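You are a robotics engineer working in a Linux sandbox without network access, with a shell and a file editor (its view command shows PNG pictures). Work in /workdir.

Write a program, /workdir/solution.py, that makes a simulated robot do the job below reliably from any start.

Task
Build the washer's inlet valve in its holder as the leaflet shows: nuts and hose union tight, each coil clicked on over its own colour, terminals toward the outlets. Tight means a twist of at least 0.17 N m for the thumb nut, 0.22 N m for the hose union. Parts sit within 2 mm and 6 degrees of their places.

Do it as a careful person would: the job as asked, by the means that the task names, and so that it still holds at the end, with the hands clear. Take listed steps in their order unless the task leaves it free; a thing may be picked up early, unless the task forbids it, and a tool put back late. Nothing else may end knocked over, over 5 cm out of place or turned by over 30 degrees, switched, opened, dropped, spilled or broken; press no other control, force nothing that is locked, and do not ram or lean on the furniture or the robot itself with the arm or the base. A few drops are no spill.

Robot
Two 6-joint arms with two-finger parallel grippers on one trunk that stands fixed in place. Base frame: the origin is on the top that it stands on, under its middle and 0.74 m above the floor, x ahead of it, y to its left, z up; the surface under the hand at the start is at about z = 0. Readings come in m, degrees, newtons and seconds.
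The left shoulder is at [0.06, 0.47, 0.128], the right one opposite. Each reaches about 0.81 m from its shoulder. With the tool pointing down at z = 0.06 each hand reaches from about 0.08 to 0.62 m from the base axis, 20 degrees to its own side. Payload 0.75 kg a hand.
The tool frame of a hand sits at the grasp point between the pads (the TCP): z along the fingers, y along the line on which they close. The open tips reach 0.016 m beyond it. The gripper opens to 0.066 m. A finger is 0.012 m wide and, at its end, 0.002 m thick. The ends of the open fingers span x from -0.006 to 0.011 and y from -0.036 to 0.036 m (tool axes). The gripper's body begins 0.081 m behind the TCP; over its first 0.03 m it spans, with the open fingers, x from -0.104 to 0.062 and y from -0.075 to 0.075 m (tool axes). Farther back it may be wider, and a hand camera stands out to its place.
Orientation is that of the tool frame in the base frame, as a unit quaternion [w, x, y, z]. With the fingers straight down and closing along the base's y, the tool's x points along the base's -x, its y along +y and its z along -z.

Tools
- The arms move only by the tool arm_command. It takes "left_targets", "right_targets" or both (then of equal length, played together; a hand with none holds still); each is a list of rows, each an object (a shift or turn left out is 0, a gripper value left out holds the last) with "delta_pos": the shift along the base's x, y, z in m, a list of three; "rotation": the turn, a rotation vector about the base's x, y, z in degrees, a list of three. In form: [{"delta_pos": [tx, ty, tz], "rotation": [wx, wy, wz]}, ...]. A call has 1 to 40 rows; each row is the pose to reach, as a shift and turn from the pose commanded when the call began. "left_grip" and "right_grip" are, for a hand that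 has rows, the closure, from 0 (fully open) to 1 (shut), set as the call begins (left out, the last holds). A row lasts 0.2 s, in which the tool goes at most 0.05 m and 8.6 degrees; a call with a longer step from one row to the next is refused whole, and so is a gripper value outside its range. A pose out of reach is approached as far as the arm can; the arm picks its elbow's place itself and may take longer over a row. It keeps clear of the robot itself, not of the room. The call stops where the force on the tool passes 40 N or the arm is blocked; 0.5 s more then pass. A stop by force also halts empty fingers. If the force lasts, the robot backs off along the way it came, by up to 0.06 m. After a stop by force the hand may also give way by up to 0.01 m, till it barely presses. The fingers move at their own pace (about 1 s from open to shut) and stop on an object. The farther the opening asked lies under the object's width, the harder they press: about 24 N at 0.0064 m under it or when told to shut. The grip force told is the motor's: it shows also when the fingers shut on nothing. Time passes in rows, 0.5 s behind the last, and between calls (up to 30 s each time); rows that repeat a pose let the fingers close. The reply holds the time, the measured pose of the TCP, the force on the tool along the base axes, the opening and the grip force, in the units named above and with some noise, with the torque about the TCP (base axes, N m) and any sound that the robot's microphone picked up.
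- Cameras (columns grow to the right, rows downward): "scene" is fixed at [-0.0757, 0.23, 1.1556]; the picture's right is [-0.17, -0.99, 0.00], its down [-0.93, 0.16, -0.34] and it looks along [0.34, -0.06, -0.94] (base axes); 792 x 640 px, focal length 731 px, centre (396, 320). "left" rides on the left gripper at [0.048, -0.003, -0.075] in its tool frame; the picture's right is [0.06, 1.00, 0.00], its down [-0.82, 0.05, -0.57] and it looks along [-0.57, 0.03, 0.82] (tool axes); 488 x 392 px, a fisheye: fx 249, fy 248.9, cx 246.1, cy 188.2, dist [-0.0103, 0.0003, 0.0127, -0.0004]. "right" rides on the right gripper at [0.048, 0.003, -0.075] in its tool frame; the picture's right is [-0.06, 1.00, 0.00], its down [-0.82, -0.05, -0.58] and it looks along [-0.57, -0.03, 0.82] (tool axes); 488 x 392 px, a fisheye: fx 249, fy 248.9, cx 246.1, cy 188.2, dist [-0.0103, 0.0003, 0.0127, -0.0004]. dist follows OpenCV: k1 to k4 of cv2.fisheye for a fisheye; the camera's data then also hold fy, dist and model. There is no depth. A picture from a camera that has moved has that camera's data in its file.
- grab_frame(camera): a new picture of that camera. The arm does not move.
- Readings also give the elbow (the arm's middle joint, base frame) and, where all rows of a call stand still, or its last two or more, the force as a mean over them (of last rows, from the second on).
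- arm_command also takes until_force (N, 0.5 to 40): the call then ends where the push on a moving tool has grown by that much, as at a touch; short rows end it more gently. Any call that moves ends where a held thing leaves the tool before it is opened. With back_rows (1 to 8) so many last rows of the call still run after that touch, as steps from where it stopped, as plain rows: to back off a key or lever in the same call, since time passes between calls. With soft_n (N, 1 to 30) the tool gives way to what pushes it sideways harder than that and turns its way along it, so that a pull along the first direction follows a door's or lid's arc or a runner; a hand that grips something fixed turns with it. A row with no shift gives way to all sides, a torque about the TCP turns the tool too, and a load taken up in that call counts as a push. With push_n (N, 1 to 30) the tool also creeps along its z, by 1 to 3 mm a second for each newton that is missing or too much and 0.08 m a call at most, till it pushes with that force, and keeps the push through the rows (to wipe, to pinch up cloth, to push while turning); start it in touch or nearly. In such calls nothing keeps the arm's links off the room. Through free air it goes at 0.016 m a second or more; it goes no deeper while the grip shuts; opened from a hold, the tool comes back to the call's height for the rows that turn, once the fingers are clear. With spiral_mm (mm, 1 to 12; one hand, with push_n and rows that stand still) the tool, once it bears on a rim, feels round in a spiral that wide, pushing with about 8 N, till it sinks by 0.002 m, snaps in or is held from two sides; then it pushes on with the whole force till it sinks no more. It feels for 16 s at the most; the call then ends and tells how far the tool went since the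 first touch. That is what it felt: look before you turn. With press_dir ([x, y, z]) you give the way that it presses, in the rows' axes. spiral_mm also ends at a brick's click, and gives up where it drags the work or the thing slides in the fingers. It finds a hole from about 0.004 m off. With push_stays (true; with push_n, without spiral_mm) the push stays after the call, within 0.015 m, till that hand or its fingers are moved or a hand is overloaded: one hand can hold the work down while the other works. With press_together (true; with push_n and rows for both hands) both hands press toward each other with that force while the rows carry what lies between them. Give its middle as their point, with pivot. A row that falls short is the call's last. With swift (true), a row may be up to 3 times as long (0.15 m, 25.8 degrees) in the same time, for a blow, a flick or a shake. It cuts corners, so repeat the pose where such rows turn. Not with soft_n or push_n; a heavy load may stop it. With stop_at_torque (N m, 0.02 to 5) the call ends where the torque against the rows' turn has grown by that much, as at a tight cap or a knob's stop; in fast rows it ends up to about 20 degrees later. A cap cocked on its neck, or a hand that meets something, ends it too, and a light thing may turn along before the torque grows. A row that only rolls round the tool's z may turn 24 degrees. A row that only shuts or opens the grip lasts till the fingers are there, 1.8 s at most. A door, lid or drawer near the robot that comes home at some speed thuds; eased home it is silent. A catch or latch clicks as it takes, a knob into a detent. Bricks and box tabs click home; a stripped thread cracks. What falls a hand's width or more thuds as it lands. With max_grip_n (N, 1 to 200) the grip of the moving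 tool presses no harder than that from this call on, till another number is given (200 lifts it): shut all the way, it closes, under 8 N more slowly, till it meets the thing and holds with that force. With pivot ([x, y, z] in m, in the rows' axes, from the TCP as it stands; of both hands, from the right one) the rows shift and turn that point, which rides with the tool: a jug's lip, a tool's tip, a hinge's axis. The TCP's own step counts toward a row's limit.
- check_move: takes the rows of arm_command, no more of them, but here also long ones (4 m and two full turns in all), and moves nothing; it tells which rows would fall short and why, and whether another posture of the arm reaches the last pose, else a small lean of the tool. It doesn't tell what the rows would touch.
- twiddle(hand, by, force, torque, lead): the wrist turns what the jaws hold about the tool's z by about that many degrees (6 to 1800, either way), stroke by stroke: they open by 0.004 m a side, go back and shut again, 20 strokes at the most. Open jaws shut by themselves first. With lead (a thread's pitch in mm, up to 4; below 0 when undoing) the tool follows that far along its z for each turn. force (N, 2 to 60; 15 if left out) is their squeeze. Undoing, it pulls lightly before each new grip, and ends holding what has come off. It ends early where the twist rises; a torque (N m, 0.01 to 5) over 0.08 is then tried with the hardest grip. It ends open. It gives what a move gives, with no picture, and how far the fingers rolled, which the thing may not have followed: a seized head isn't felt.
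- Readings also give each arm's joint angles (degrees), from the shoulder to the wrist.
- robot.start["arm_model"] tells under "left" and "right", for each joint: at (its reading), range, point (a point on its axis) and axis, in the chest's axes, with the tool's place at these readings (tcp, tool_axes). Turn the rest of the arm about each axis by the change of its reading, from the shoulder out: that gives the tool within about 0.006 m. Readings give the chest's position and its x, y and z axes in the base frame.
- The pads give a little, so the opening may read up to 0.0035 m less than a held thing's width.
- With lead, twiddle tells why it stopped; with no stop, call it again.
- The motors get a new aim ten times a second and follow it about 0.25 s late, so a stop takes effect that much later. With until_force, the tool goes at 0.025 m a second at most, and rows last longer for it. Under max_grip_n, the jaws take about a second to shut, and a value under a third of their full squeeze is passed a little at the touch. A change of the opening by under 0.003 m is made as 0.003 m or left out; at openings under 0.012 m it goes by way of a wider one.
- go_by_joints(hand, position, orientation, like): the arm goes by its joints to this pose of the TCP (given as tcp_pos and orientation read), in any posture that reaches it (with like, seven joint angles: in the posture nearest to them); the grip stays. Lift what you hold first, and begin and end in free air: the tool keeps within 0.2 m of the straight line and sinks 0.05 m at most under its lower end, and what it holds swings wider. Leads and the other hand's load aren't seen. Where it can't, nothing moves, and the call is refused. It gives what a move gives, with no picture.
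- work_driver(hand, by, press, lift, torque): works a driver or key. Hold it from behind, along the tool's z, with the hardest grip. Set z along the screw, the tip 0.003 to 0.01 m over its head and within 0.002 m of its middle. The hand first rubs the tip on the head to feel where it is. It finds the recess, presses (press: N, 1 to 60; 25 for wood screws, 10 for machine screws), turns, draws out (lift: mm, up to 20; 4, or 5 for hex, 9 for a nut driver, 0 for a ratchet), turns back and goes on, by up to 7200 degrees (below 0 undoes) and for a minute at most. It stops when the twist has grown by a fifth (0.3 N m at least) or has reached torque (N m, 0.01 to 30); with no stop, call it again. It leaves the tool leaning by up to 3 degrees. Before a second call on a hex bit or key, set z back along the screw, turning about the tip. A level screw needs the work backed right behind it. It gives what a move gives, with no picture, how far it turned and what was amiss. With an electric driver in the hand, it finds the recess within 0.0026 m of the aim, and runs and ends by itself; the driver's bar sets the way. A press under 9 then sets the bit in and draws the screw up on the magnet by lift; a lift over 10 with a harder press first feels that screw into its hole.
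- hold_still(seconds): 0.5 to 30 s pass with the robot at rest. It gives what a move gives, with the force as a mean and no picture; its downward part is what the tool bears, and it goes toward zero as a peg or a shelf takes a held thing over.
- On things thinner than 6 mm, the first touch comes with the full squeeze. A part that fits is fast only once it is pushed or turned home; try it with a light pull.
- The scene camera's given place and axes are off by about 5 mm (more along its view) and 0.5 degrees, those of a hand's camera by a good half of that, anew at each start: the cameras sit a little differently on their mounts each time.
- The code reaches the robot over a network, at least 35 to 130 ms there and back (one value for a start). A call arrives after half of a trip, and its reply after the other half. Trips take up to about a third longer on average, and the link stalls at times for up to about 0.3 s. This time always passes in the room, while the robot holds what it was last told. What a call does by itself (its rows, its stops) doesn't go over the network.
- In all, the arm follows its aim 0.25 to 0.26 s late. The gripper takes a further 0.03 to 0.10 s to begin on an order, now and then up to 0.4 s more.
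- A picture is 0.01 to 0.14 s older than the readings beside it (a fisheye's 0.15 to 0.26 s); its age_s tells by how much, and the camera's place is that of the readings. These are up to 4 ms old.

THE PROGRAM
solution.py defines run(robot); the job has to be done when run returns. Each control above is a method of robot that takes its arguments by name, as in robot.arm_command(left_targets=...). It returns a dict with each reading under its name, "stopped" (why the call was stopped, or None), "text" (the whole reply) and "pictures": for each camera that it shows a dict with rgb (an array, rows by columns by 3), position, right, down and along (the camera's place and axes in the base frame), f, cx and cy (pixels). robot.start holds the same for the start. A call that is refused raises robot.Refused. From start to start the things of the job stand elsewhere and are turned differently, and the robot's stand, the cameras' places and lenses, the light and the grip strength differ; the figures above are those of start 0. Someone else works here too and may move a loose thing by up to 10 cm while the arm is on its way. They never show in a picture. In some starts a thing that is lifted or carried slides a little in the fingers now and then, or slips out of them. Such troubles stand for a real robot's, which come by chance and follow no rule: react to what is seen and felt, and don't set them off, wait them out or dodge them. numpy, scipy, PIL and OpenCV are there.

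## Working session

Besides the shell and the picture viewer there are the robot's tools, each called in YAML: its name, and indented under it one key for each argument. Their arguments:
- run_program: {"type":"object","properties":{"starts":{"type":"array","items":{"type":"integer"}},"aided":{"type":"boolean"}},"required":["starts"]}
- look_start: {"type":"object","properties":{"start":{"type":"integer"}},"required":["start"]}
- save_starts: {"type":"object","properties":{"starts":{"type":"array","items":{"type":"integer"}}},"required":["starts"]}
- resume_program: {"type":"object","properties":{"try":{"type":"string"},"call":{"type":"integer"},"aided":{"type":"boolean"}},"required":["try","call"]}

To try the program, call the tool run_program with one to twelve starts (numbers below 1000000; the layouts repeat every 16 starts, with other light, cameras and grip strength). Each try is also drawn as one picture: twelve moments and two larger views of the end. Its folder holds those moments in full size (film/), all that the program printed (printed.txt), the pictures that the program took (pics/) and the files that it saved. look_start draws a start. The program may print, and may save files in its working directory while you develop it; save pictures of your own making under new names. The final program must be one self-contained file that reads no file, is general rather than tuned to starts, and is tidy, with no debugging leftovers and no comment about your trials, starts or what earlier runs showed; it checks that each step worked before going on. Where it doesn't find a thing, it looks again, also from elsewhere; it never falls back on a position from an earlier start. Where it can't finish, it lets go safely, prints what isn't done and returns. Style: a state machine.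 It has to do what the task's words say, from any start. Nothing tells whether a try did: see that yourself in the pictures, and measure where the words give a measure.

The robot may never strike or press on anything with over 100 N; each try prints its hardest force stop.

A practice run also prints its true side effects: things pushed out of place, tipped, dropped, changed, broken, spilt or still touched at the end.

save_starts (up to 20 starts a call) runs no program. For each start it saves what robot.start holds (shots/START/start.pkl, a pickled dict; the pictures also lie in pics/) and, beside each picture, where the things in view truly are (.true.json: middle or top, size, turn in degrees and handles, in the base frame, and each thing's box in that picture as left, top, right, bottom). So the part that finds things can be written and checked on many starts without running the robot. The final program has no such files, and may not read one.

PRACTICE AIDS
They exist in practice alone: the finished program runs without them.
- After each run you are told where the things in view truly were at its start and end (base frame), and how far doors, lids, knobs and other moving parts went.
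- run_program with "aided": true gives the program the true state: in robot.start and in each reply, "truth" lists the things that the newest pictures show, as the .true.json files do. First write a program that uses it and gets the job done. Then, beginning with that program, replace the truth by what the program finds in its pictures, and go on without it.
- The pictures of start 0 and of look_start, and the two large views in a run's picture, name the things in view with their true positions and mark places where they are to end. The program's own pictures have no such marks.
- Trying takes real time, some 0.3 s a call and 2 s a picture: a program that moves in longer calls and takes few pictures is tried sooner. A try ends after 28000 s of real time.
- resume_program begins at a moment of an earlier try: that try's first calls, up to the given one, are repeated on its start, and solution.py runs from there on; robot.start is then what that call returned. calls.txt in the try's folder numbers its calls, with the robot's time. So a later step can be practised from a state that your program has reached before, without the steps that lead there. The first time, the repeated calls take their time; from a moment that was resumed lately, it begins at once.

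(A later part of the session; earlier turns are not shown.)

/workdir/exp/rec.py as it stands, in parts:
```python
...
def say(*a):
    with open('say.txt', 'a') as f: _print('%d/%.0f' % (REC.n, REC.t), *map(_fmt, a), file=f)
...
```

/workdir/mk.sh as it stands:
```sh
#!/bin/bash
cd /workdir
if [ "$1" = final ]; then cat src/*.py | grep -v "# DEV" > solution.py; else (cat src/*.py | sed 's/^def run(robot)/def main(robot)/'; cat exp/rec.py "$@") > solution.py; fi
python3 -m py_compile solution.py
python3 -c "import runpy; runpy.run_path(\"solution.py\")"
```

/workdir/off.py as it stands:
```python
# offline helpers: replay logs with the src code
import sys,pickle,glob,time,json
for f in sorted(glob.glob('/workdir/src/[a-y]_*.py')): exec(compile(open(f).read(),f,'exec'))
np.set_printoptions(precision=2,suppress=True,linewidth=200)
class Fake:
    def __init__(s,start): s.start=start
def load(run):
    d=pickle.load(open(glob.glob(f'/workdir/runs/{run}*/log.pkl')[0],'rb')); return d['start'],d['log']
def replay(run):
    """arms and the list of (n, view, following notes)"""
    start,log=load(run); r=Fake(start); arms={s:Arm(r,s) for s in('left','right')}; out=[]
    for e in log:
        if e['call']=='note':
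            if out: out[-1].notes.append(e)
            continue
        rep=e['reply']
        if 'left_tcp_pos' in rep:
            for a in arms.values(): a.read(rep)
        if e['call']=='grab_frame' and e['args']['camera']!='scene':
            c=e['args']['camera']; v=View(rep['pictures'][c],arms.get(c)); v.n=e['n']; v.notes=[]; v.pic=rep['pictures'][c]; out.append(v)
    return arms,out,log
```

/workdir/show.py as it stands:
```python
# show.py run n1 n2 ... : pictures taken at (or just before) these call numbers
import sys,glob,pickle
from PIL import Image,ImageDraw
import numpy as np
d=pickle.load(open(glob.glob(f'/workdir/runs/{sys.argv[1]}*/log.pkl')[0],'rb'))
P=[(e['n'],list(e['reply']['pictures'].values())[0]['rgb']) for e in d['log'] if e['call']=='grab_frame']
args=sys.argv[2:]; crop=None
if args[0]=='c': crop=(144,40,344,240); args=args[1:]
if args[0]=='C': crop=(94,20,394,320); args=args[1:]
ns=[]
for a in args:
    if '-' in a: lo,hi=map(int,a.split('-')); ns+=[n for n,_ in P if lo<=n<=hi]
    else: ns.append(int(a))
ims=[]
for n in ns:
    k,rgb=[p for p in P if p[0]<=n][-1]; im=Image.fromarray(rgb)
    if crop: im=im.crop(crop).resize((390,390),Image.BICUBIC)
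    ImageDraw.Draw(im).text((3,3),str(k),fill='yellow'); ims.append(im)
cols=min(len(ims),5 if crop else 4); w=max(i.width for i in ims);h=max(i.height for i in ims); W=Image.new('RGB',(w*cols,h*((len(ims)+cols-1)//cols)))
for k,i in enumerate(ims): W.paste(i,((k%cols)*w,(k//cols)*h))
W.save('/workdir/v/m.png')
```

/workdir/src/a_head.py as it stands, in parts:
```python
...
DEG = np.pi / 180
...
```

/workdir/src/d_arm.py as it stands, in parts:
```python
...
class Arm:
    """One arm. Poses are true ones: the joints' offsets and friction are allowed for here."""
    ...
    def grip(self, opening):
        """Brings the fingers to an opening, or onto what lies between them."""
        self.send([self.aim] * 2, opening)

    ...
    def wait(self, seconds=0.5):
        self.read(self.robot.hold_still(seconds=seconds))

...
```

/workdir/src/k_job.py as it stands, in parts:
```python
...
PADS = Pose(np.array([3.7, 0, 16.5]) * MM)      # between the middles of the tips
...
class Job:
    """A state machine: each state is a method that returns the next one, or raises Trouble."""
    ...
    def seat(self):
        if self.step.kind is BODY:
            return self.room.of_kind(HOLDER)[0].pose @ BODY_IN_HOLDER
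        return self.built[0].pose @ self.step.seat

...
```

```bash
cd /workdir && cat tr.py; python3 tr.py 029_start34 "thumb nut" 40 70 | tail -30
```

```text
# tr.py RUN name [n1 n2]: how the true poses of things of that name changed (aided runs)
from off import *
def truths(run):
    start,log=load(run)
    for e in log:
        if e['call']!='note' and e['reply'].get('truth'): yield e['n'],e['call'],e['reply']['truth']
if __name__=='__main__':
    run,name=sys.argv[1:3]; lo,hi=map(int,sys.argv[3:5]) if len(sys.argv)>3 else (0,9999); seen=set()
    for n,call,T in truths(run):
        for t in T:
            if name in t['name']:
                key=tuple(np.round(np.array(t['centre'])*1000).astype(int).tolist())
                if key not in seen and lo<=n<=hi: print(n,key,end='; ')
                seen.add(key)
    print()
```

```bash
cd /workdir && cat > t.py <<'E'
from off import *
start,log=load('029_start34')
for e in log:
    if e['call']=='note': continue
    r=e['reply']; n=e['n']
    if 978<=n<=1003 or 1083<=n<=1107:
        T=[t for t in r.get('truth',[]) if 'nut' in t['name']]
        s='left' if n<1004 else 'right'
        print(n,e['call'][:5],'%.1f'%r.get('time_s',0),r.get(s+'_joint angles',[0])[-1],r.get(s+'_torque'),r.get(s+'_opening'),r.get(s+'_grasp_force'),e['args'].get('stop_at_torque',''),[(t['centre'],t['yaw']) for t in T])
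E
python3 t.py | cut -c1-220
```

```text
978 arm_c 1756.1 159.5 [0.15, 0.12, 0.04] 0.0266 0.0  []
979 arm_c 1757.4 159.5 [0.0, 0.0, 0.0] 0.0209 26.9  []
980 arm_c 1762.9 -103.6 [-0.01, 0.05, -0.2] 0.0205 27.1 0.10200000000000001 []
981 arm_c 1764.2 -103.3 [-0.01, 0.03, -0.12] 0.0202 27.2  []
982 arm_c 1765.4 -102.5 [0.04, 0.07, 0.0] 0.0273 0.1  []
983 arm_c 1768.4 161.2 [-0.16, -0.06, 0.04] 0.0273 0.0  []
984 arm_c 1769.7 162.3 [0.15, 0.09, -0.08] 0.0273 0.0  []
985 arm_c 1770.9 163.4 [0.05, -0.01, -0.02] 0.0273 0.0  []
986 arm_c 1772.2 165.0 [0.05, 0.16, 0.02] 0.0273 0.0  []
987 arm_c 1773.4 165.1 [0.0, -0.04, 0.01] 0.0205 27.2  []
988 arm_c 1774.8 157.0 [-0.05, -0.06, -0.11] 0.0207 27.7 0.22000000000000003 []
989 arm_c 1776.0 157.1 [0.0, 0.0, -0.1] 0.0205 27.1  []
990 arm_c 1777.3 157.9 [0.02, -0.01, -0.01] 0.0264 0.1  []
991 arm_c 1778.3 154.1 [-0.04, -0.04, 0.0] 0.0264 0.0  []
992 arm_c 1779.6 154.8 [0.02, 0.0, -0.01] 0.0264 0.1  []
993 arm_c 1780.9 155.7 [0.07, 0.09, 0.0] 0.0264 0.1  []
994 arm_c 1782.2 156.5 [0.14, 0.11, -0.05] 0.0264 0.0  []
995 arm_c 1783.4 156.4 [0.14, 0.18, 0.02] 0.0207 27.3  []
996 arm_c 1786.2 126.2 [0.02, 0.07, -0.11] 0.0207 27.2 0.22000000000000003 []
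997 arm_c 1787.4 126.3 [0.08, 0.04, -0.06] 0.0207 27.1  []
998 arm_c 1788.7 126.6 [0.07, 0.0, -0.01] 0.0266 0.1  []
999 arm_c 1791.2 127.3 [-0.05, -0.09, -0.04] 0.0266 0.0  []
1000 arm_c 1792.6 127.3 [-0.01, -0.01, 0.02] 0.0495 0.0  []
1001 hold_ 1793.8 127.3 [0.01, 0.0, 0.03] 0.0495 0.0  []
1002 grab_ 0.0 0 None None None  []
1003 arm_c 1802.4 0.6 [0.05, 0.23, -0.03] 0.0495 0.0  []
1083 arm_c 1953.1 -158.9 [0.12, -0.11, -0.01] 0.0275 0.0  [([0.29, 0.161, 0.052], -86.0)]
1084 arm_c 1954.3 -158.9 [-0.26, 0.01, 0.02] 0.0209 26.9  [([0.29, 0.161, 0.052], -86.0)]
1085 arm_c 1960.5 150.0 [0.07, -0.02, -0.19] 0.0205 27.2 0.10200000000000001 [([0.289, 0.16, 0.052], -86.0)]
1086 arm_c 1961.8 149.7 [0.17, -0.04, -0.2] 0.0205 26.6  [([0.289, 0.16, 0.052], -86.0)]
1087 arm_c 1963.1 149.1 [-0.11, 0.17, -0.03] 0.0275 0.1  [([0.289, 0.16, 0.052], -86.0)]
1088 arm_c 1966.8 -160.9 [0.1, 0.0, -0.05] 0.0275 0.1  [([0.289, 0.16, 0.052], -86.0)]
1089 arm_c 1968.0 -162.5 [-0.15, 0.04, 0.02] 0.0275 0.0  [([0.289, 0.16, 0.052], -86.0)]
1090 arm_c 1969.3 -164.2 [-0.18, 0.01, 0.02] 0.0275 0.1  [([0.289, 0.16, 0.052], -86.0)]
1091 arm_c 1970.6 -165.7 [0.05, -0.08, -0.02] 0.0275 0.1  [([0.289, 0.16, 0.052], -86.0)]
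1092 arm_c 1971.8 -166.9 [0.0, 0.09, -0.05] 0.0275 0.0  [([0.289, 0.16, 0.052], -86.0)]
1093 arm_c 1973.0 -167.7 [0.03, 0.08, 0.0] 0.0275 0.1  [([0.289, 0.16, 0.052], -86.0)]
1094 arm_c 1974.3 -168.0 [-0.09, 0.02, -0.06] 0.0209 27.3  [([0.29, 0.16, 0.052], -86.0)]
1095 arm_c 1977.0 -141.9 [0.21, -0.09, -0.06] 0.0207 27.0 0.22000000000000003 [([0.29, 0.159, 0.052], -86.0)]
1096 arm_c 1978.3 -142.0 [0.2, -0.05, -0.06] 0.0207 26.8  [([0.29, 0.159, 0.052], -86.0)]
1097 arm_c 1979.6 -142.2 [-0.09, 0.14, -0.03] 0.0266 0.0  [([0.29, 0.159, 0.052], -86.0)]
1098 arm_c 1980.4 -153.3 [-0.12, 0.0, 0.0] 0.0266 0.1  [([0.29, 0.159, 0.052], -86.0)]
1099 arm_c 1981.7 -153.8 [-0.06, 0.14, 0.0] 0.0266 0.0  [([0.29, 0.159, 0.052], -86.0)]
1100 arm_c 1983.1 -153.8 [0.19, -0.06, -0.04] 0.0207 26.6  [([0.29, 0.16, 0.052], -86.0)]
1101 arm_c 1985.2 -141.4 [0.22, -0.03, -0.1] 0.0207 26.9 0.22000000000000003 [([0.29, 0.16, 0.052], -86.0)]
1102 arm_c 1986.5 -141.5 [0.21, 0.01, -0.06] 0.0207 27.1  [([0.29, 0.16, 0.052], -86.0)]
1103 arm_c 1987.8 -141.7 [-0.09, 0.15, -0.05] 0.0266 0.2  [([0.29, 0.16, 0.052], -86.0)]
1104 arm_c 1990.5 -142.4 [0.12, 0.0, -0.02] 0.0266 0.0  [([0.29, 0.16, 0.052], -86.0)]
1105 arm_c 1991.9 -142.4 [0.08, -0.1, 0.03] 0.0495 0.2  [([0.29, 0.16, 0.052], -86.0)]
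1106 hold_ 1993.1 -142.4 [0.08, -0.11, -0.03] 0.0495 0.0  [([0.29, 0.16, 0.052], -86.0)]
1107 grab_ 0.0 0 None None None  [([0.29, 0.16, 0.052], -86.0)]
```

```bash
cd /workdir && cat > exp/probe.py <<'E'
def yaws(job):
    T=job.arm.reply.get('truth',[]); p=job.seat().p
    return [t['yaw'] for t in T if ('nut' in t['name'] or 'union' in t['name']) and np.hypot(*(np.array(t['centre'][:2])-p[:2]))<.02]
_tighten=Job.tighten; _twist=Arm.twist
def twist(s,to,pace,torque):
    b=s.joints[5]; y=yaws(JOB); r=_twist(s,to,pace,torque); say('   tw',r,torque,'hand',(s.joints[5]-b)/DEG,'yaw',y,yaws(JOB),s.torque[2]); return r
Arm.twist=twist
_screw=Job.screw
def screw(s):
    globals()['JOB']=s; return _screw(s)
screw.__name__='screw'; Job.screw=screw
_regrip=Job.regrip
def regrip(s,*a):
    _regrip(s,*a)
    if not yaws(s):
        for cam in ('scene',s.arm.side):
            s.robot.grab_frame(camera=cam); s.arm.wait()
            if yaws(s): break
Job.regrip=regrip
def tighten(s,first,rise,tight):
    r=_tighten(s,first,rise,tight)
    if r:
        for k,tq in enumerate((tight-.02,tight+.02,tight+.06)):
            s.regrip(first+k*7*DEG,s.grip.span[0]+rise,PADS); s.arm.twist(first+(k*7+30)*DEG,1.5*DEG,tq)
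    return r
Job.tighten=tighten
E
cat > exp/x.py <<'E'
Job.PATIENCE=3
RESUME=('028_start34',930)
E
./mk.sh exp/probe.py exp/x.py
```

```text
(no output)
```

resume_program:
  try: "028_start34"
  call: 930
  aided: true

```text
start 34: the program ran to its end; ended at 2809 s after 658 calls; force stops 1, the hardest at 43 N; side effects: none; picture: runs/030_start34/film.png
truly, at the start (base frame, m): valve body middle [0.418, 0.372, 0.024], turned -90.0 degrees; diaphragm middle [0.19, 0.253, 0.008], turned -72.0 degrees; plunger middle [0.207, -0.112, 0.02], turned -89.0 degrees; guide tube middle [0.418, 0.191, 0.021], turned -103.0 degrees; diaphragm middle [0.299, 0.267, 0.008], turned -71.0 degrees; plunger middle [0.208, -0.152, 0.02], turned -89.0 degrees; guide tube middle [0.319, 0.318, 0.021], turned -64.0 degrees; diaphragm middle [0.159, 0.344, 0.008], turned -108.0 degrees; plunger middle [0.208, -0.192, 0.02], turned -89.0 degrees; guide tube middle [0.304, 0.388, 0.021], turned -79.0 degrees; clamp plate middle [0.573, -0.123, 0.016], turned -98.0 degrees; inlet strainer middle [0.215, 0.464, 0.014], turned -115.0 degrees; seal ring middle [0.209, -0.239, 0.025], turned -89.0 degrees; red coil middle [0.34, -0.221, 0.013], turned -84.0 degrees; yellow coil middle [0.319, -0.082, 0.013], turned -74.0 degrees; green coil middle [0.334, -0.165, 0.013], turned -100.0 degrees
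truly, at the end (base frame, m): valve body middle [0.31, 0.079, 0.036], turned -90.0 degrees; guide tube middle [0.291, 0.12, 0.052], turned -131.0 degrees; guide tube middle [0.291, 0.079, 0.052], turned -116.0 degrees; guide tube middle [0.291, 0.039, 0.052], turned -171.0 degrees; clamp plate middle [0.291, 0.08, 0.042], turned -90.0 degrees; red coil middle [0.34, -0.221, 0.013], turned -84.0 degrees; yellow coil middle [0.288, 0.079, 0.057], turned 89.0 degrees; green coil middle [0.334, -0.165, 0.013], turned -100.0 degrees; thumb nut middle [0.291, 0.159, 0.052], turned -86.0 degrees; thumb nut middle [0.291, -0.001, 0.052], turned -73.0 degrees; hose union middle [0.353, 0.079, 0.071], turned -40.0 degrees; plunger block middle [0.206, -0.177, 0.013], turned -89.0 degrees; leaflet middle [0.641, 0.401, 0.133], turned -94.0 degrees; plate rest middle [0.573, -0.123, 0.007], turned -98.0 degrees
1084 right thumb nut: the hand is pushed off
1212 seal: it is no longer where it was
1314 hose union: it is no longer where it was
1471 middle coil: the left arm was stopped: stopped in row 5 (left hand): the held thing left the tool; the commanded pose is now the measured one
1546 middle coil: it does not click
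1566 middle coil: it does not click
1584 middle coil: it does not click
1587 Not done: middle coil, left coil, right coil
```

```bash
cd /workdir; cut -c1-170 runs/030_start34/say.txt | sed 's/stopped in row \([0-9]*\) ([a-z]* hand): /row \1 /; s/; the commanded.*//'
```

```text
937/1656 regrip 0 [-0.44 -0.57  9.52] 0.0209
938/1664    tw False 0.10 hand -319.28 yaw [-76.0] [-36.0] 0
938/1664 stroke False -319.28 [-0.82 -0.35  9.14] 0.0209 [0.11, -0.05, 0.0]
944/1674 regrip 2 [-0.73 -0.1   8.97] 0.0207
945/1682    tw False 0.10 hand -319.39 yaw [-36.0] [5.0] -0.03
945/1682 stroke False -319.39 [-1.17 -0.18  8.64] 0.0207 [-0.12, -0.13, -0.03]
952/1693 regrip 3 [-0.83 -0.19  8.15] 0.0207
953/1700    tw False 0.10 hand -319.10 yaw [5.0] [45.0] 0.01
953/1700 stroke False -319.10 [-0.89  0.06  7.06] 0.0205 [0.06, -0.1, 0.01]
957/1707 regrip 0 [-0.55  0.53  6.36] 0.0209
958/1715    tw False 0.10 hand -319.28 yaw [45.0] [86.0] 0.03
958/1715 stroke False -319.28 [-0.97  0.22  5.85] 0.0209 [0.11, -0.01, 0.03]
962/1722 regrip 0 [-0.81  0.76  5.53] 0.0207
963/1730    tw False 0.10 hand -319.52 yaw [86.0] [130.0] 0.03
963/1730 stroke False -319.52 [-1.05  0.36  5.03] 0.0205 [0.18, 0.1, 0.03]
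968/1739 regrip 1 [-0.45  0.12  3.84] 0.0209
969/1745    tw False 0.10 hand -319.49 yaw [130.0] [169.0] 0.02
969/1745 stroke False -319.49 [-0.43 -0.07  3.45] 0.0207 [0.26, -0.01, 0.02]
976/1756 regrip 3 [-0.37 -0.05  2.13] 0.0209
977/1762    tw True 0.10 hand -262.29 yaw [169.0] [-80.0] -0.18
977/1762 stroke True -262.29 [-0.23  0.39  1.78] 0.0205 [0.11, 0.1, -0.18]
983/1771 regrip 2 [-0.69 -0.06  1.75] 0.0207
984/1774    tw False 0.22 hand -30.20 yaw [-80.0] [-84.0] 0.22
984/1774 tighten 0 26.90 [-0.13  2.51  1.81] 0.0205 [0.05, 0.08, 0.22] None
990/1781 regrip 2 [-0.53 -0.02  2.72] 0.0207
991/1784    tw True 0.22 hand -28.12 yaw [-84.0] [-86.0] -0.12
991/1784 tighten 1 24.21 [ 0.03 -0.03  2.91] 0.0207 [0.08, 0.06, -0.12] row 7 the torque grew by the amount asked
996/1790 regrip 1 [-0.53  0.6   2.87] 0.0209
997/1793    tw True 0.22 hand -21.62 yaw [-85.0] [-86.0] -0.10
997/1793 tighten 2 20.01 [0.33 1.19 2.99] 0.0207 [0.01, -0.02, -0.1] row 6 the torque grew by the amount asked
1002/1799 regrip 1 [-0.76 -0.8   2.87] 0.0205
1003/1800    tw True 0.15 hand -1.33 yaw [-86.0] [-86.0] -0.06
1008/1807 regrip 1 [-0.71 -0.25  2.81] 0.0209
1009/1814    tw True 0.19 hand -26.02 yaw [-86.0] [-87.0] -0.06
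1014/1820 regrip 1 [-0.58  0.07  2.91] 0.0209
1015/1826    tw True 0.23 hand -18.39 yaw [-87.0] [-87.0] -0.05
1021/1834 placed 0.74 [-0.2 -0.9 -1.4 | -4.2 1.5 -0.0]
1021/1834 == right thumb nut right 2.52  r 0.58 0.52 lean [ 0. -0.]
1025/1849 look thumb nut [468.3 -56.    0. ] y45.0 s0.74 [-0.2 0.1 -0.1 | 0.0 -0.0 0.0]
1042/1870 gripped 13 0.0209 27.30 0.74 [-1.6 0.3 -0.5 | -0.2 -0.2 -1.6] [-0.2 -0.0 0.3 | -0.0 -0.4 0.0]
1045/1873 in hand 0.79 0.0209 [-0.1 0.0 0.1 | 0.0 -0.2 0.0]
1048/1879 in hand 0.72 0.0209 [-0.2 -0.0 0.4 | -0.0 -0.2 -0.0]
1048/1879 body 0.49 [-0.5 -0.1 -0.0 | 0.0 0.0 -0.4]
1051/1884 hover 2 [-0.1 0.2 17.4 | -0.4 -0.2 -0.8]
1052/1886 dip [-0.6 0.1 12.9 | -0.9 -0.2 -1.4] [1.5, 2.1, 0.3]
1056/1892 down [0.2 0.2 0.4 | 0.2 -0.4 -0.9] [2.7, 4.5, 9.0]
1068/1906 regrip 5 [ 0.04 -0.63  9.59] 0.0205
1069/1912    tw False 0.10 hand 317.32 yaw [-64.0] [-20.0] 0.04
1069/1912 stroke False 317.32 [-0.09 -0.9   8.78] 0.0205 [0.01, 0.05, 0.04]
1080/1928 regrip 7 [0.72 0.2  7.88] 0.0209
1081/1934    tw False 0.10 hand 316.90 yaw [-20.0] [23.0] 0.02
1081/1934 stroke False 316.90 [ 0.39  0.71 10.17] 0.0209 [-0.21, 0.05, 0.02]
1084/1941 !! right thumb nut: the hand is pushed off
1102/1970 regrip 4 [0.31 0.12 8.78] 0.0205
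1103/1976    tw False 0.10 hand 319.30 yaw [91.0] [132.0] 0.03
1103/1976 stroke False 319.30 [-0.04 -0.28  8.4 ] 0.0205 [0.06, -0.19, 0.03]
1109/1986 regrip 2 [0.58 0.23 8.31] 0.0209
1110/1992    tw False 0.10 hand 319.68 yaw [132.0] [172.0] 0.05
1110/1992 stroke False 319.68 [-0.27  0.38  9.  ] 0.0209 [-0.16, 0.15, 0.05]
1114/1999 regrip 0 [-0.32 -0.93  8.22] 0.0209
1115/2005    tw False 0.10 hand 319.52 yaw [172.0] [-147.0] 0.04
1115/2005 stroke False 319.52 [-0.07 -0.61  8.12] 0.0209 [0.07, -0.16, 0.04]
1122/2017 regrip 3 [0.54 0.56 7.37] 0.0205
1123/2023    tw False 0.10 hand 319.72 yaw [-147.0] [-107.0] 0.03
1123/2023 stroke False 319.72 [-0.13 -0.11  6.6 ] 0.0205 [0.04, 0.07, 0.03]
1128/2031 regrip 1 [ 0.3  -0.21  4.84] 0.0209
1129/2038    tw True 0.10 hand 318.47 yaw [-107.0] [-65.0] -0.01
1129/2038 stroke True 318.47 [-0.5  -0.15  4.03] 0.0209 [0.21, -0.06, -0.01]
1139/2053 regrip 6 [ 0.44 -0.21  4.89] 0.0209
1140/2055    tw True 0.22 hand 17.11 yaw [-65.0] [-71.0] -0.11
1140/2055 tighten 1 15.91 [-0.06 -0.75  5.08] 0.0207 [0.17, -0.09, -0.11] row 5 the torque grew by the amount asked
1144/2060 regrip 0 [-0.05 -0.61  5.07] 0.0207
1145/2061    tw True 0.22 hand 9.72 yaw [-71.0] [-72.0] -0.12
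1145/2061 tighten 2 9.11 [-0.71 -1.36  4.95] 0.0207 [0.15, -0.06, -0.12] row 4 the torque grew by the amount asked
1150/2067 regrip 1 [-0.12 -0.73  3.99] 0.0209
1151/2069    tw True 0.15 hand 2.90 yaw [-72.0] [-73.0] -0.10
1157/2076 regrip 2 [ 0.08 -0.83  4.5 ] 0.0207
1158/2080    tw True 0.19 hand 9.78 yaw [-72.0] [-73.0] -0.01
1162/2085 regrip 0 [ 0.51 -0.61  4.61] 0.0205
1163/2088    tw True 0.23 hand 5.58 yaw [-73.0] [-73.0] -0.06
1169/2095 placed 0.50 [-0.2 -1.1 -0.8 | -0.5 -3.1 -0.0]
1169/2095 == strainer left 1.51  r 0.16 0.49 lean [ 0. 15.]
1174/2112 look strainer [216.2 464.2   0.1] y-0.0 s0.60 [0.3 0.1 0.0 | 0.0 -0.0 0.0]
1180/2120 gripped 2 0.0108 27.70 0.51 [-0.7 0.2 0.3 | 0.0 -0.1 -0.2] [-0.0 0.0 -0.1 | -0.0 -0.1 -0.0]
1183/2123 in hand 0.67 0.0108 [-0.3 0.0 0.4 | -0.0 -0.3 -0.0]
1186/2130 in hand 0.70 0.0108 [-0.7 0.0 1.3 | 0.0 -0.3 0.0]
1186/2130 body 0.65 [-0.1 -0.6 -0.0 | -0.0 0.0 0.0]
1194/2141 hover 7 [-0.4 0.0 14.2 | -0.2 0.1 -0.1]
1196/2145 dip [-0.4 0.3 11.8 | -0.1 0.1 -0.1] [-3.1, 4.2, -0.7]
1202/2156 down [0.1 -0.4 0.2 | -0.3 -0.1 0.1] [-0.2, -0.6, 2.8]
1208/2162 placed 0.72 [-0.0 -0.4 -0.1 | 0.6 1.3 0.0]
1208/2162 == seal right 1.97 relay r 0.28 0.48 lean [ 0. -0.]
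1212/2174 look seal [ 209.2 -238.5   21.9] y60.0 s0.32 [-0.6 0.2 -0.0 | -0.0 0.0 -0.0]
1212/2174 !! seal: it is no longer where it was
1227/2204 == seal right 1.96 relay r 0.27 0.48 lean [ 0. -0.]
1230/2212 look seal [ 208.4 -238.4   21.8] y60.0 s0.58 [-0.3 0.4 -0.0 | 0.0 0.0 0.0]
1234/2217 gripped 0 0.0231 9.50 0.63 [0.6 0.3 0.2 | -0.1 0.0 0.2] [-0.3 -0.0 0.3 | -0.0 -1.7 -0.0]
1237/2220 in hand 0.67 0.0231 [-0.1 -0.1 0.2 | -0.0 0.1 -0.0]
1240/2226 in hand 0.78 0.0231 [-0.3 -0.0 0.6 | -0.0 -0.5 -0.0]
1245/2235 down [0.7 3.2 -0.7 | 0.6 -0.1 0.1] [0.4, 0.4, 8.0]
1250/2243 relayed seal [175.    1.3  -0. ] y89.6 s0.85 [1.0 3.3 -0.0 | 0.0 -0.0 -0.0]
1250/2243 == seal left 1.71  r 0.48 0.49 lean [ 0. -0.]
1254/2256 look seal [175.2   1.1  -0. ] y-90.4 s0.80 [0.1 -0.1 -0.0 | -0.0 -0.0 -0.0]
1262/2266 gripped 4 0.0205 3.20 0.68 [-0.3 0.1 -0.3 | -0.0 -0.1 -0.1] [-0.5 0.1 0.8 | 0.0 -1.2 0.0]
1265/2269 in hand 0.67 0.0205 [-0.4 0.1 0.9 | -0.0 0.0 -0.0]
1268/2275 in hand 0.65 0.0205 [-0.2 0.1 0.5 | 0.0 0.2 -0.0]
1268/2275 body 0.74 [-0.1 -0.3 -0.0 | -0.0 0.0 -0.1]
1271/2279 hover 2 [0.1 -0.7 16.2 | -0.4 -0.1 0.1]
1273/2283 dip [-1.3 1.3 4.4 | 0.7 0.7 0.2] [0.7, -1.2, -0.2]
1277/2290 down [0.6 -1.0 -0.1 | -0.4 -0.0 0.1] [1.0, -2.2, 8.6]
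1283/2296 placed 0.72 [-0.1 0.3 2.4 | -3.1 -1.7 0.0]
1283/2296 == hose union right 0.39 relay r 0.47 0.48 lean [ 0. -0.]
1287/2307 look hose union [ 432.7 -188.2   -0.1] y45.0 s0.56 [-0.1 0.0 0.1 | -0.0 0.0 0.0]
1292/2314 gripped 1 0.0348 26.90 0.41 [0.1 0.2 -0.2 | 0.1 -0.1 -0.0] [0.4 0.0 -0.9 | 0.0 -0.2 0.0]
1295/2317 in hand 0.54 0.0348 [-0.0 -0.0 -0.0 | 0.0 -0.0 0.0]
1298/2324 in hand 0.62 0.0348 [0.0 0.0 -0.2 | 0.0 -0.3 0.0]
1305/2336 down [0.2 -1.0 0.1 | -0.4 0.1 0.1] [-1.7, -5.1, 0.8]
1310/2344 relayed hose union [174.   -3.6   0. ] y89.5 s0.63 [-0.0 -1.6 0.0 | -0.0 0.0 0.0]
1310/2344 == hose union left 0.39  r 0.49 0.49 lean [ 0. -0.]
1314/2357 look hose union [174.1  -3.5   0. ] y-60.5 s0.00 [0.1 0.1 0.0 | -0.0 0.0 -0.0]
1314/2357 !! hose union: it is no longer where it was
1330/2390 forgot hose union [174.   -3.4   0. ] y89.5 s0.01
1330/2390 found hose union [158.2  73.6   0. ] y0.0 s0.60
1330/2390 == hose union left 0.39  r 0.41 0.49 lean [ 0. -0.]
1334/2405 look hose union [158.2  74.2   0.1] y-75.0 s0.51 [-0.1 0.6 0.1 | -0.0 0.0 -0.0]
1340/2413 gripped 2 0.0341 26.40 0.55 [0.0 0.5 0.6 | -0.1 0.2 -0.2] [0.2 -0.0 -0.3 | -0.0 -0.1 -0.0]
1343/2417 in hand 0.57 0.0341 [-0.1 -0.0 -0.0 | -0.0 -0.3 -0.0]
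1346/2422 in hand 0.60 0.0341 [-0.0 -0.1 -0.2 | 0.1 -0.3 0.0]
1346/2422 body 0.79 [-0.1 -0.0 -0.0 | -0.0 -0.0 0.1]
1348/2426 hover 1 [0.1 -0.4 11.4 | -0.2 -0.1 0.1]
1349/2427 dip [0.4 0.5 5.8 | 0.5 0.3 0.2] [0.2, 0.9, -1.5]
1351/2431 down [0.4 0.4 0.2 | 0.7 0.5 0.2] [-4.0, 4.1, 4.1]
1364/2445 regrip 6 [-0.1   0.6   8.94] 0.035
1365/2451    tw False 0.13 hand -319.20 yaw [-16.0] [25.0] 0.04
1365/2451 stroke False -319.20 [-0.17  0.79  7.88] 0.035 [0.21, 0.0, 0.04]
1371/2461 regrip 2 [ 0.36 -0.17  7.29] 0.0343
1372/2467    tw False 0.13 hand -319.39 yaw [25.0] [66.0] 0.03
1372/2467 stroke False -319.39 [0.46 0.73 6.59] 0.0341 [0.12, -0.17, 0.03]
1377/2476 regrip 1 [-0.25  0.81  6.67] 0.0341
1378/2482    tw False 0.13 hand -319.40 yaw [66.0] [107.0] 0.05
1378/2482 stroke False -319.40 [-0.15  1.49  6.06] 0.0341 [-0.05, -0.3, 0.05]
1386/2494 regrip 4 [ 0.87 -0.27  5.74] 0.0352
1387/2498    tw True 0.13 hand -143.39 yaw [107.0] [-28.0] -0.08
1387/2498 stroke True -143.39 [0.35 0.56 4.71] 0.0345 [-0.29, -0.01, -0.08]
1397/2512 regrip 6 [-0.26  0.17  5.31] 0.0343
1398/2514    tw True 0.27 hand -11.37 yaw [-28.0] [-38.0] -0.07
1398/2514 tighten 1 9.06 [-0.21  1.01  5.49] 0.0343 [-0.26, -0.21, -0.07] row 4 the torque grew by the amount asked
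1404/2521 regrip 2 [0.1  0.26 4.61] 0.0343
1405/2522    tw True 0.27 hand -5.14 yaw [-38.0] [-39.0] -0.14
1405/2522 tighten 2 3.42 [0.09 0.66 4.6 ] 0.0341 [-0.14, -0.1, -0.14] row 3 the torque grew by the amount asked
1411/2529 regrip 2 [ 0.06 -0.45  4.2 ] 0.035
1412/2530    tw True 0.20 hand -1.12 yaw [-39.0] [-40.0] -0.07
1416/2535 regrip 0 [-0.21 -0.33  4.21] 0.0343
1417/2537    tw True 0.24 hand -3.21 yaw [-39.0] [-40.0] -0.01
1422/2543 regrip 1 [-0.01  0.58  4.22] 0.0341
1423/2545    tw True 0.28 hand -0.83 yaw [-40.0] [-40.0] 0.01
1429/2552 placed 0.56 [0.0 0.0 1.7 | 0.5 -0.3 -0.0]
1429/2552 == middle coil right 0.81 relay r 0.47 0.48 lean [ 0. -0.]
1433/2565 look coil [324.2 -80.8   0.2] y-74.5 s0.85 [-0.1 0.3 0.1 | 0.0 -0.0 -0.6]
1440/2573 gripped 3 0.0293 27.10 0.83 [-0.5 0.3 -0.5 | -0.0 -0.1 -0.4] [-0.1 -0.0 -0.2 | -0.0 -0.6 0.0]
1443/2577 in hand 0.84 0.0293 [-0.1 0.0 0.1 | -0.0 -0.1 0.0]
1446/2582 in hand 0.86 0.0293 [-0.0 -0.0 0.1 | 0.0 -0.1 0.0]
1453/2595 down [-0.0 1.4 0.2 | 0.3 -0.2 0.0] [0.2, -0.2, 6.6]
1458/2602 relayed coil [161.7  -0.2   0. ] y-90.6 s0.75 [-0.3 1.8 0.0 | 0.0 -0.0 -0.1]
1458/2602 == middle coil left 0.72  r 0.48 0.45 lean [ 0. -0.]
1462/2614 look coil [161.8  -0.3   0.1] y-90.2 s0.89 [0.1 -0.0 0.0 | 0.0 -0.0 0.4]
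1467/2620 gripped 1 0.0295 26.20 0.84 [0.6 0.3 -0.2 | -0.2 0.0 -0.3] [-0.1 0.0 0.0 | -0.0 -0.3 0.0]
1470/2623 in hand 0.85 0.0295 [-0.0 0.0 0.0 | -0.0 -0.0 -0.0]
1471/2626 !! middle coil: the left arm was stopped: row 5 the held thing left the tool
1486/2656 forgot coil [161.9   1.6   0. ] y2.8 s0.03
1486/2656 found coil [189.1 -12.2  -0. ] y90.1 s0.72
1486/2656 == middle coil left 0.88  r 0.50 0.45 lean [ 0. -0.]
1490/2669 look coil [189.5 -12.4   0.1] y90.9 s0.55 [0.4 -0.2 0.1 | -0.0 0.0 0.7]
1495/2675 gripped 1 0.0293 27.20 0.42 [-0.1 0.3 -1.0 | 0.1 -0.0 -0.4] [-0.1 -0.0 -0.1 | -0.0 -0.2 -0.0]
1498/2678 in hand 0.49 0.029 [-1.4 -0.0 1.2 | 0.0 -1.7 -0.0]
1501/2688 in hand 0.46 0.029 [-1.6 -0.0 1.3 | 0.0 -1.8 -0.0]
1501/2688 SLID
1501/2688 body 0.55 [0.3 0.5 0.0 | -0.0 -0.0 0.0]
1505/2694 hover 3 [0.0 -0.5 33.3 | 0.0 0.0 0.1]
1507/2698 dip [0.8 1.6 22.3 | 1.3 0.7 0.1] [-1.8, 3.9, -1.1]
1510/2703 down [0.6 0.2 -0.6 | 0.0 -0.2 -0.0] [-0.7, 2.0, 0.8]
1520/2714 press False [2.1 -0.7 -1.5 | -1.2 -1.0 -0.4]
1545/2748 tamped False [2.5 -2.6 0.1 | -2.2 -1.3 -0.1]
1546/2750 !! middle coil: it does not click
1565/2774 tamped False [1.1 -3.3 0.3 | -1.8 -1.2 -0.2]
1566/2776 !! middle coil: it does not click
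1583/2798 tamped False [1.2 -2.4 -0.3 | -1.4 -1.2 -0.2]
1584/2801 !! middle coil: it does not click
1587/2805 !! Not done: middle coil, left coil, right coil
```

View /workdir/runs/030_start34/film.png

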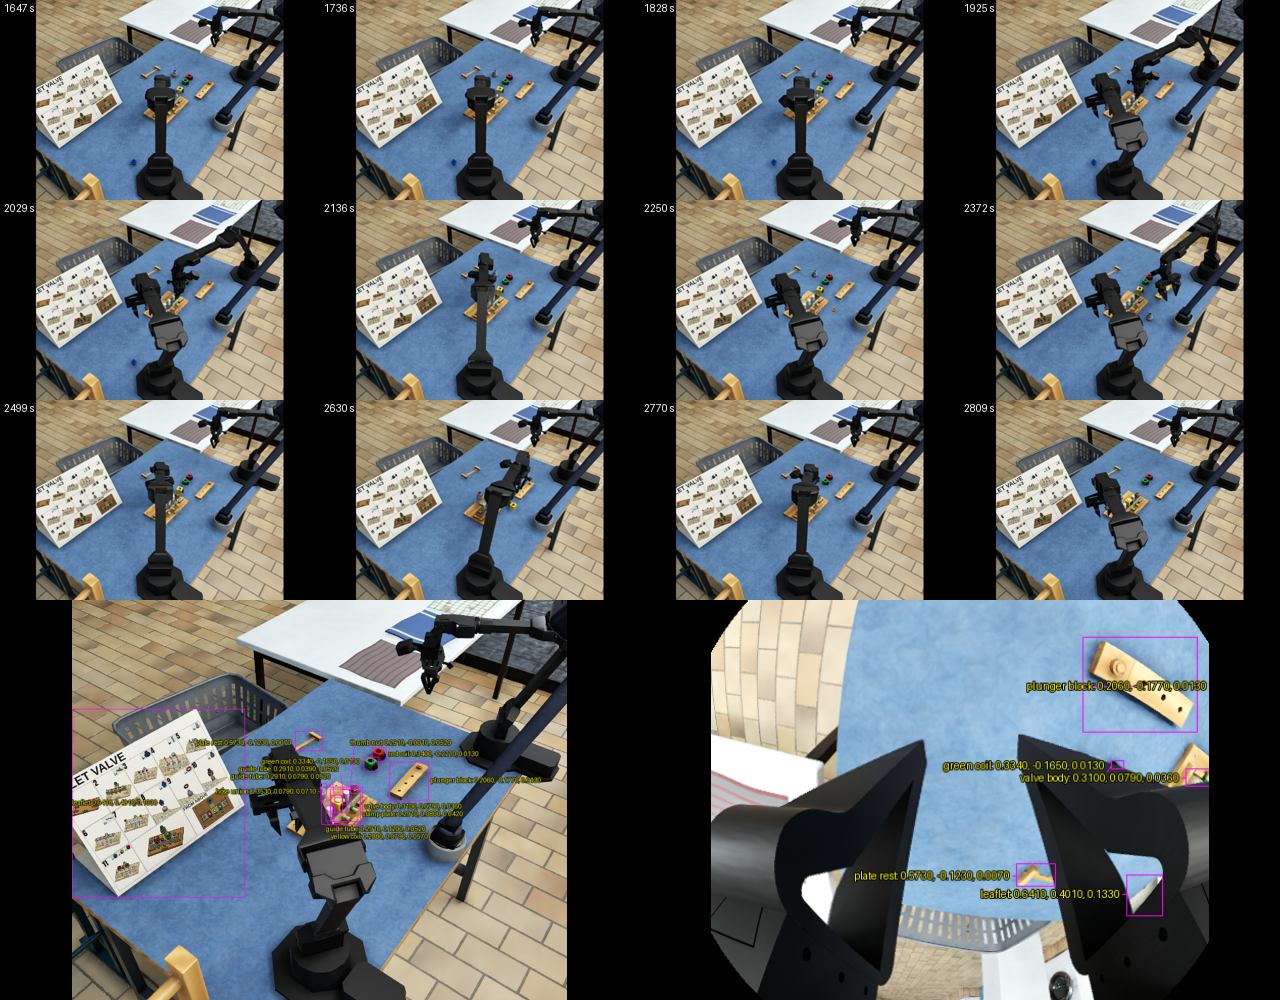

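```bash
cd /workdir
cat > t.py <<'E'
from off import *
start,log=load('030_start34')
for e in log:
    if e['call']=='note': continue
    r=e['reply']; n=e['n']
    if 1466<=n<=1490 or n in(1501,1510,1520):
        T=[t for t in r.get('truth',[]) if 'yellow' in t['name']]
        print(n,e['call'][:5],'%.1f'%r.get('time_s',0),r.get('left_tcp_pos'),r.get('left_opening'),r.get('left_grasp_force'),[{k:v for k,v in t.items() if k not in('name','box')} for t in T], [l[:80] for l in r['text'].split('\n') if 'heard' in l])
E
python3 t.py | cut -c1-260; python3 show.py 030_start34 c 1470 1490 1495 1501
```

```text
1466 hold_ 2619.9 [0.1644, 0.0023, 0.0371] 0.0295 26.2 [{'centre': [0.157, 0.0, 0.013], 'size': [0.03, 0.038, 0.026], 'yaw': -89.0, 'tilt': 0, 'foot_top_z': [0.0, 0.026]}] []
1467 grab_ 0.0 None None None [{'centre': [0.157, 0.0, 0.013], 'size': [0.03, 0.038, 0.026], 'yaw': -89.0, 'tilt': 0, 'foot_top_z': [0.0, 0.026]}] []
1468 arm_c 2622.2 [0.1641, 0.0035, 0.0514] 0.0295 26.6 [{'centre': [0.156, 0.001, 0.027], 'size': [0.03, 0.038, 0.026], 'yaw': -89.0, 'tilt': 1, 'foot_top_z': [0.014, 0.041]}] []
1469 hold_ 2623.3 [0.1641, 0.0035, 0.0515] 0.0295 27.4 [{'centre': [0.156, 0.001, 0.027], 'size': [0.03, 0.038, 0.026], 'yaw': -89.0, 'tilt': 1, 'foot_top_z': [0.014, 0.041]}] []
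1470 grab_ 0.0 None None None [{'centre': [0.156, 0.001, 0.027], 'size': [0.03, 0.038, 0.026], 'yaw': -89.0, 'tilt': 1, 'foot_top_z': [0.014, 0.041]}] []
1471 arm_c 2625.6 [0.1638, 0.0031, 0.1522] 0.0 21.4 [{'centre': [0.192, -0.012, 0.013], 'size': [0.03, 0.038, 0.026], 'yaw': -89.0, 'tilt': 180, 'foot_top_z': [0.0, 0.026]}] []
1472 arm_c 2626.9 [0.1638, 0.0031, 0.1522] 0.0 20.9 [{'centre': [0.192, -0.012, 0.013], 'size': [0.03, 0.038, 0.026], 'yaw': -89.0, 'tilt': 180, 'foot_top_z': [0.0, 0.026]}] []
1473 arm_c 2628.3 [0.1638, 0.0031, 0.1522] 0.035 0.1 [{'centre': [0.192, -0.012, 0.013], 'size': [0.03, 0.038, 0.026], 'yaw': -89.0, 'tilt': 180, 'foot_top_z': [0.0, 0.026]}] []
1474 arm_c 2630.4 [0.164, 0.0032, 0.167] 0.035 0.2 [{'centre': [0.192, -0.012, 0.013], 'size': [0.03, 0.038, 0.026], 'yaw': -89.0, 'tilt': 180, 'foot_top_z': [0.0, 0.026]}] []
1475 arm_c 2638.6 [0.2089, 0.0605, 0.1383] 0.066 0.1 [{'centre': [0.192, -0.012, 0.013], 'size': [0.03, 0.038, 0.026], 'yaw': -89.0, 'tilt': 180, 'foot_top_z': [0.0, 0.026]}] []
1476 hold_ 2639.8 [0.2089, 0.0604, 0.1384] 0.066 0.0 [{'centre': [0.192, -0.012, 0.013], 'size': [0.03, 0.038, 0.026], 'yaw': -89.0, 'tilt': 180, 'foot_top_z': [0.0, 0.026]}] []
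1477 grab_ 0.0 None None None [{'centre': [0.192, -0.012, 0.013], 'size': [0.03, 0.038, 0.026], 'yaw': -89.0, 'tilt': 180, 'foot_top_z': [0.0, 0.026]}] []
1478 arm_c 2644.2 [0.1381, 0.1007, 0.1415] 0.066 0.1 [{'centre': [0.192, -0.012, 0.013], 'size': [0.03, 0.038, 0.026], 'yaw': -89.0, 'tilt': 180, 'foot_top_z': [0.0, 0.026]}] []
1479 hold_ 2645.4 [0.1381, 0.1008, 0.1414] 0.066 0.0 [{'centre': [0.192, -0.012, 0.013], 'size': [0.03, 0.038, 0.026], 'yaw': -89.0, 'tilt': 180, 'foot_top_z': [0.0, 0.026]}] []
1480 grab_ 0.0 None None None [{'centre': [0.192, -0.012, 0.013], 'size': [0.03, 0.038, 0.026], 'yaw': -89.0, 'tilt': 180, 'foot_top_z': [0.0, 0.026]}] []
1481 arm_c 2649.6 [0.165, -0.0169, 0.1463] 0.066 0.1 [{'centre': [0.192, -0.012, 0.013], 'size': [0.03, 0.038, 0.026], 'yaw': -89.0, 'tilt': 180, 'foot_top_z': [0.0, 0.026]}] []
1482 hold_ 2650.7 [0.165, -0.0169, 0.1463] 0.066 0.1 [{'centre': [0.192, -0.012, 0.013], 'size': [0.03, 0.038, 0.026], 'yaw': -89.0, 'tilt': 180, 'foot_top_z': [0.0, 0.026]}] []
1483 grab_ 0.0 None None None [{'centre': [0.192, -0.012, 0.013], 'size': [0.03, 0.038, 0.026], 'yaw': -89.0, 'tilt': 180, 'foot_top_z': [0.0, 0.026]}] []
1484 arm_c 2655.2 [0.0922, 0.0325, 0.145] 0.066 0.0 [{'centre': [0.192, -0.012, 0.013], 'size': [0.03, 0.038, 0.026], 'yaw': -89.0, 'tilt': 180, 'foot_top_z': [0.0, 0.026]}] []
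1485 hold_ 2656.4 [0.0922, 0.0324, 0.1452] 0.066 0.1 [{'centre': [0.192, -0.012, 0.013], 'size': [0.03, 0.038, 0.026], 'yaw': -89.0, 'tilt': 180, 'foot_top_z': [0.0, 0.026]}] []
1486 grab_ 0.0 None None None [{'centre': [0.192, -0.012, 0.013], 'size': [0.03, 0.038, 0.026], 'yaw': -89.0, 'tilt': 180, 'foot_top_z': [0.0, 0.026]}] []
1487 arm_c 2666.5 [0.1866, -0.0137, 0.0656] 0.04 0.0 [{'centre': [0.192, -0.012, 0.013], 'size': [0.03, 0.038, 0.026], 'yaw': -89.0, 'tilt': 180, 'foot_top_z': [0.0, 0.026]}] []
1488 arm_c 2668.0 [0.1859, -0.0114, 0.0539] 0.04 0.0 [{'centre': [0.192, -0.012, 0.013], 'size': [0.03, 0.038, 0.026], 'yaw': -89.0, 'tilt': 180, 'foot_top_z': [0.0, 0.026]}] []
1489 hold_ 2669.1 [0.1859, -0.0113, 0.0539] 0.04 0.0 [{'centre': [0.192, -0.012, 0.013], 'size': [0.03, 0.038, 0.026], 'yaw': -89.0, 'tilt': 180, 'foot_top_z': [0.0, 0.026]}] []
1490 grab_ 0.0 None None None [{'centre': [0.192, -0.012, 0.013], 'size': [0.03, 0.038, 0.026], 'yaw': -89.0, 'tilt': 180, 'foot_top_z': [0.0, 0.026]}] []
1501 grab_ 0.0 None None None [{'centre': [0.286, 0.081, 0.097], 'size': [0.03, 0.038, 0.026], 'yaw': 90.0, 'tilt': 180, 'foot_top_z': [0.084, 0.11]}] []
1510 arm_c 2703.3 [0.2927, 0.0815, 0.0805] 0.029 27.5 [{'centre': [0.286, 0.08, 0.058], 'size': [0.03, 0.038, 0.026], 'yaw': 89.0, 'tilt': 178, 'foot_top_z': [0.044, 0.071]}] []
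1520 arm_c 2714.4 [0.2938, 0.0814, 0.0796] 0.0293 27.0 [{'centre': [0.287, 0.08, 0.058], 'size': [0.03, 0.038, 0.026], 'yaw': 89.0, 'tilt': 179, 'foot_top_z': [0.044, 0.071]}] []
```

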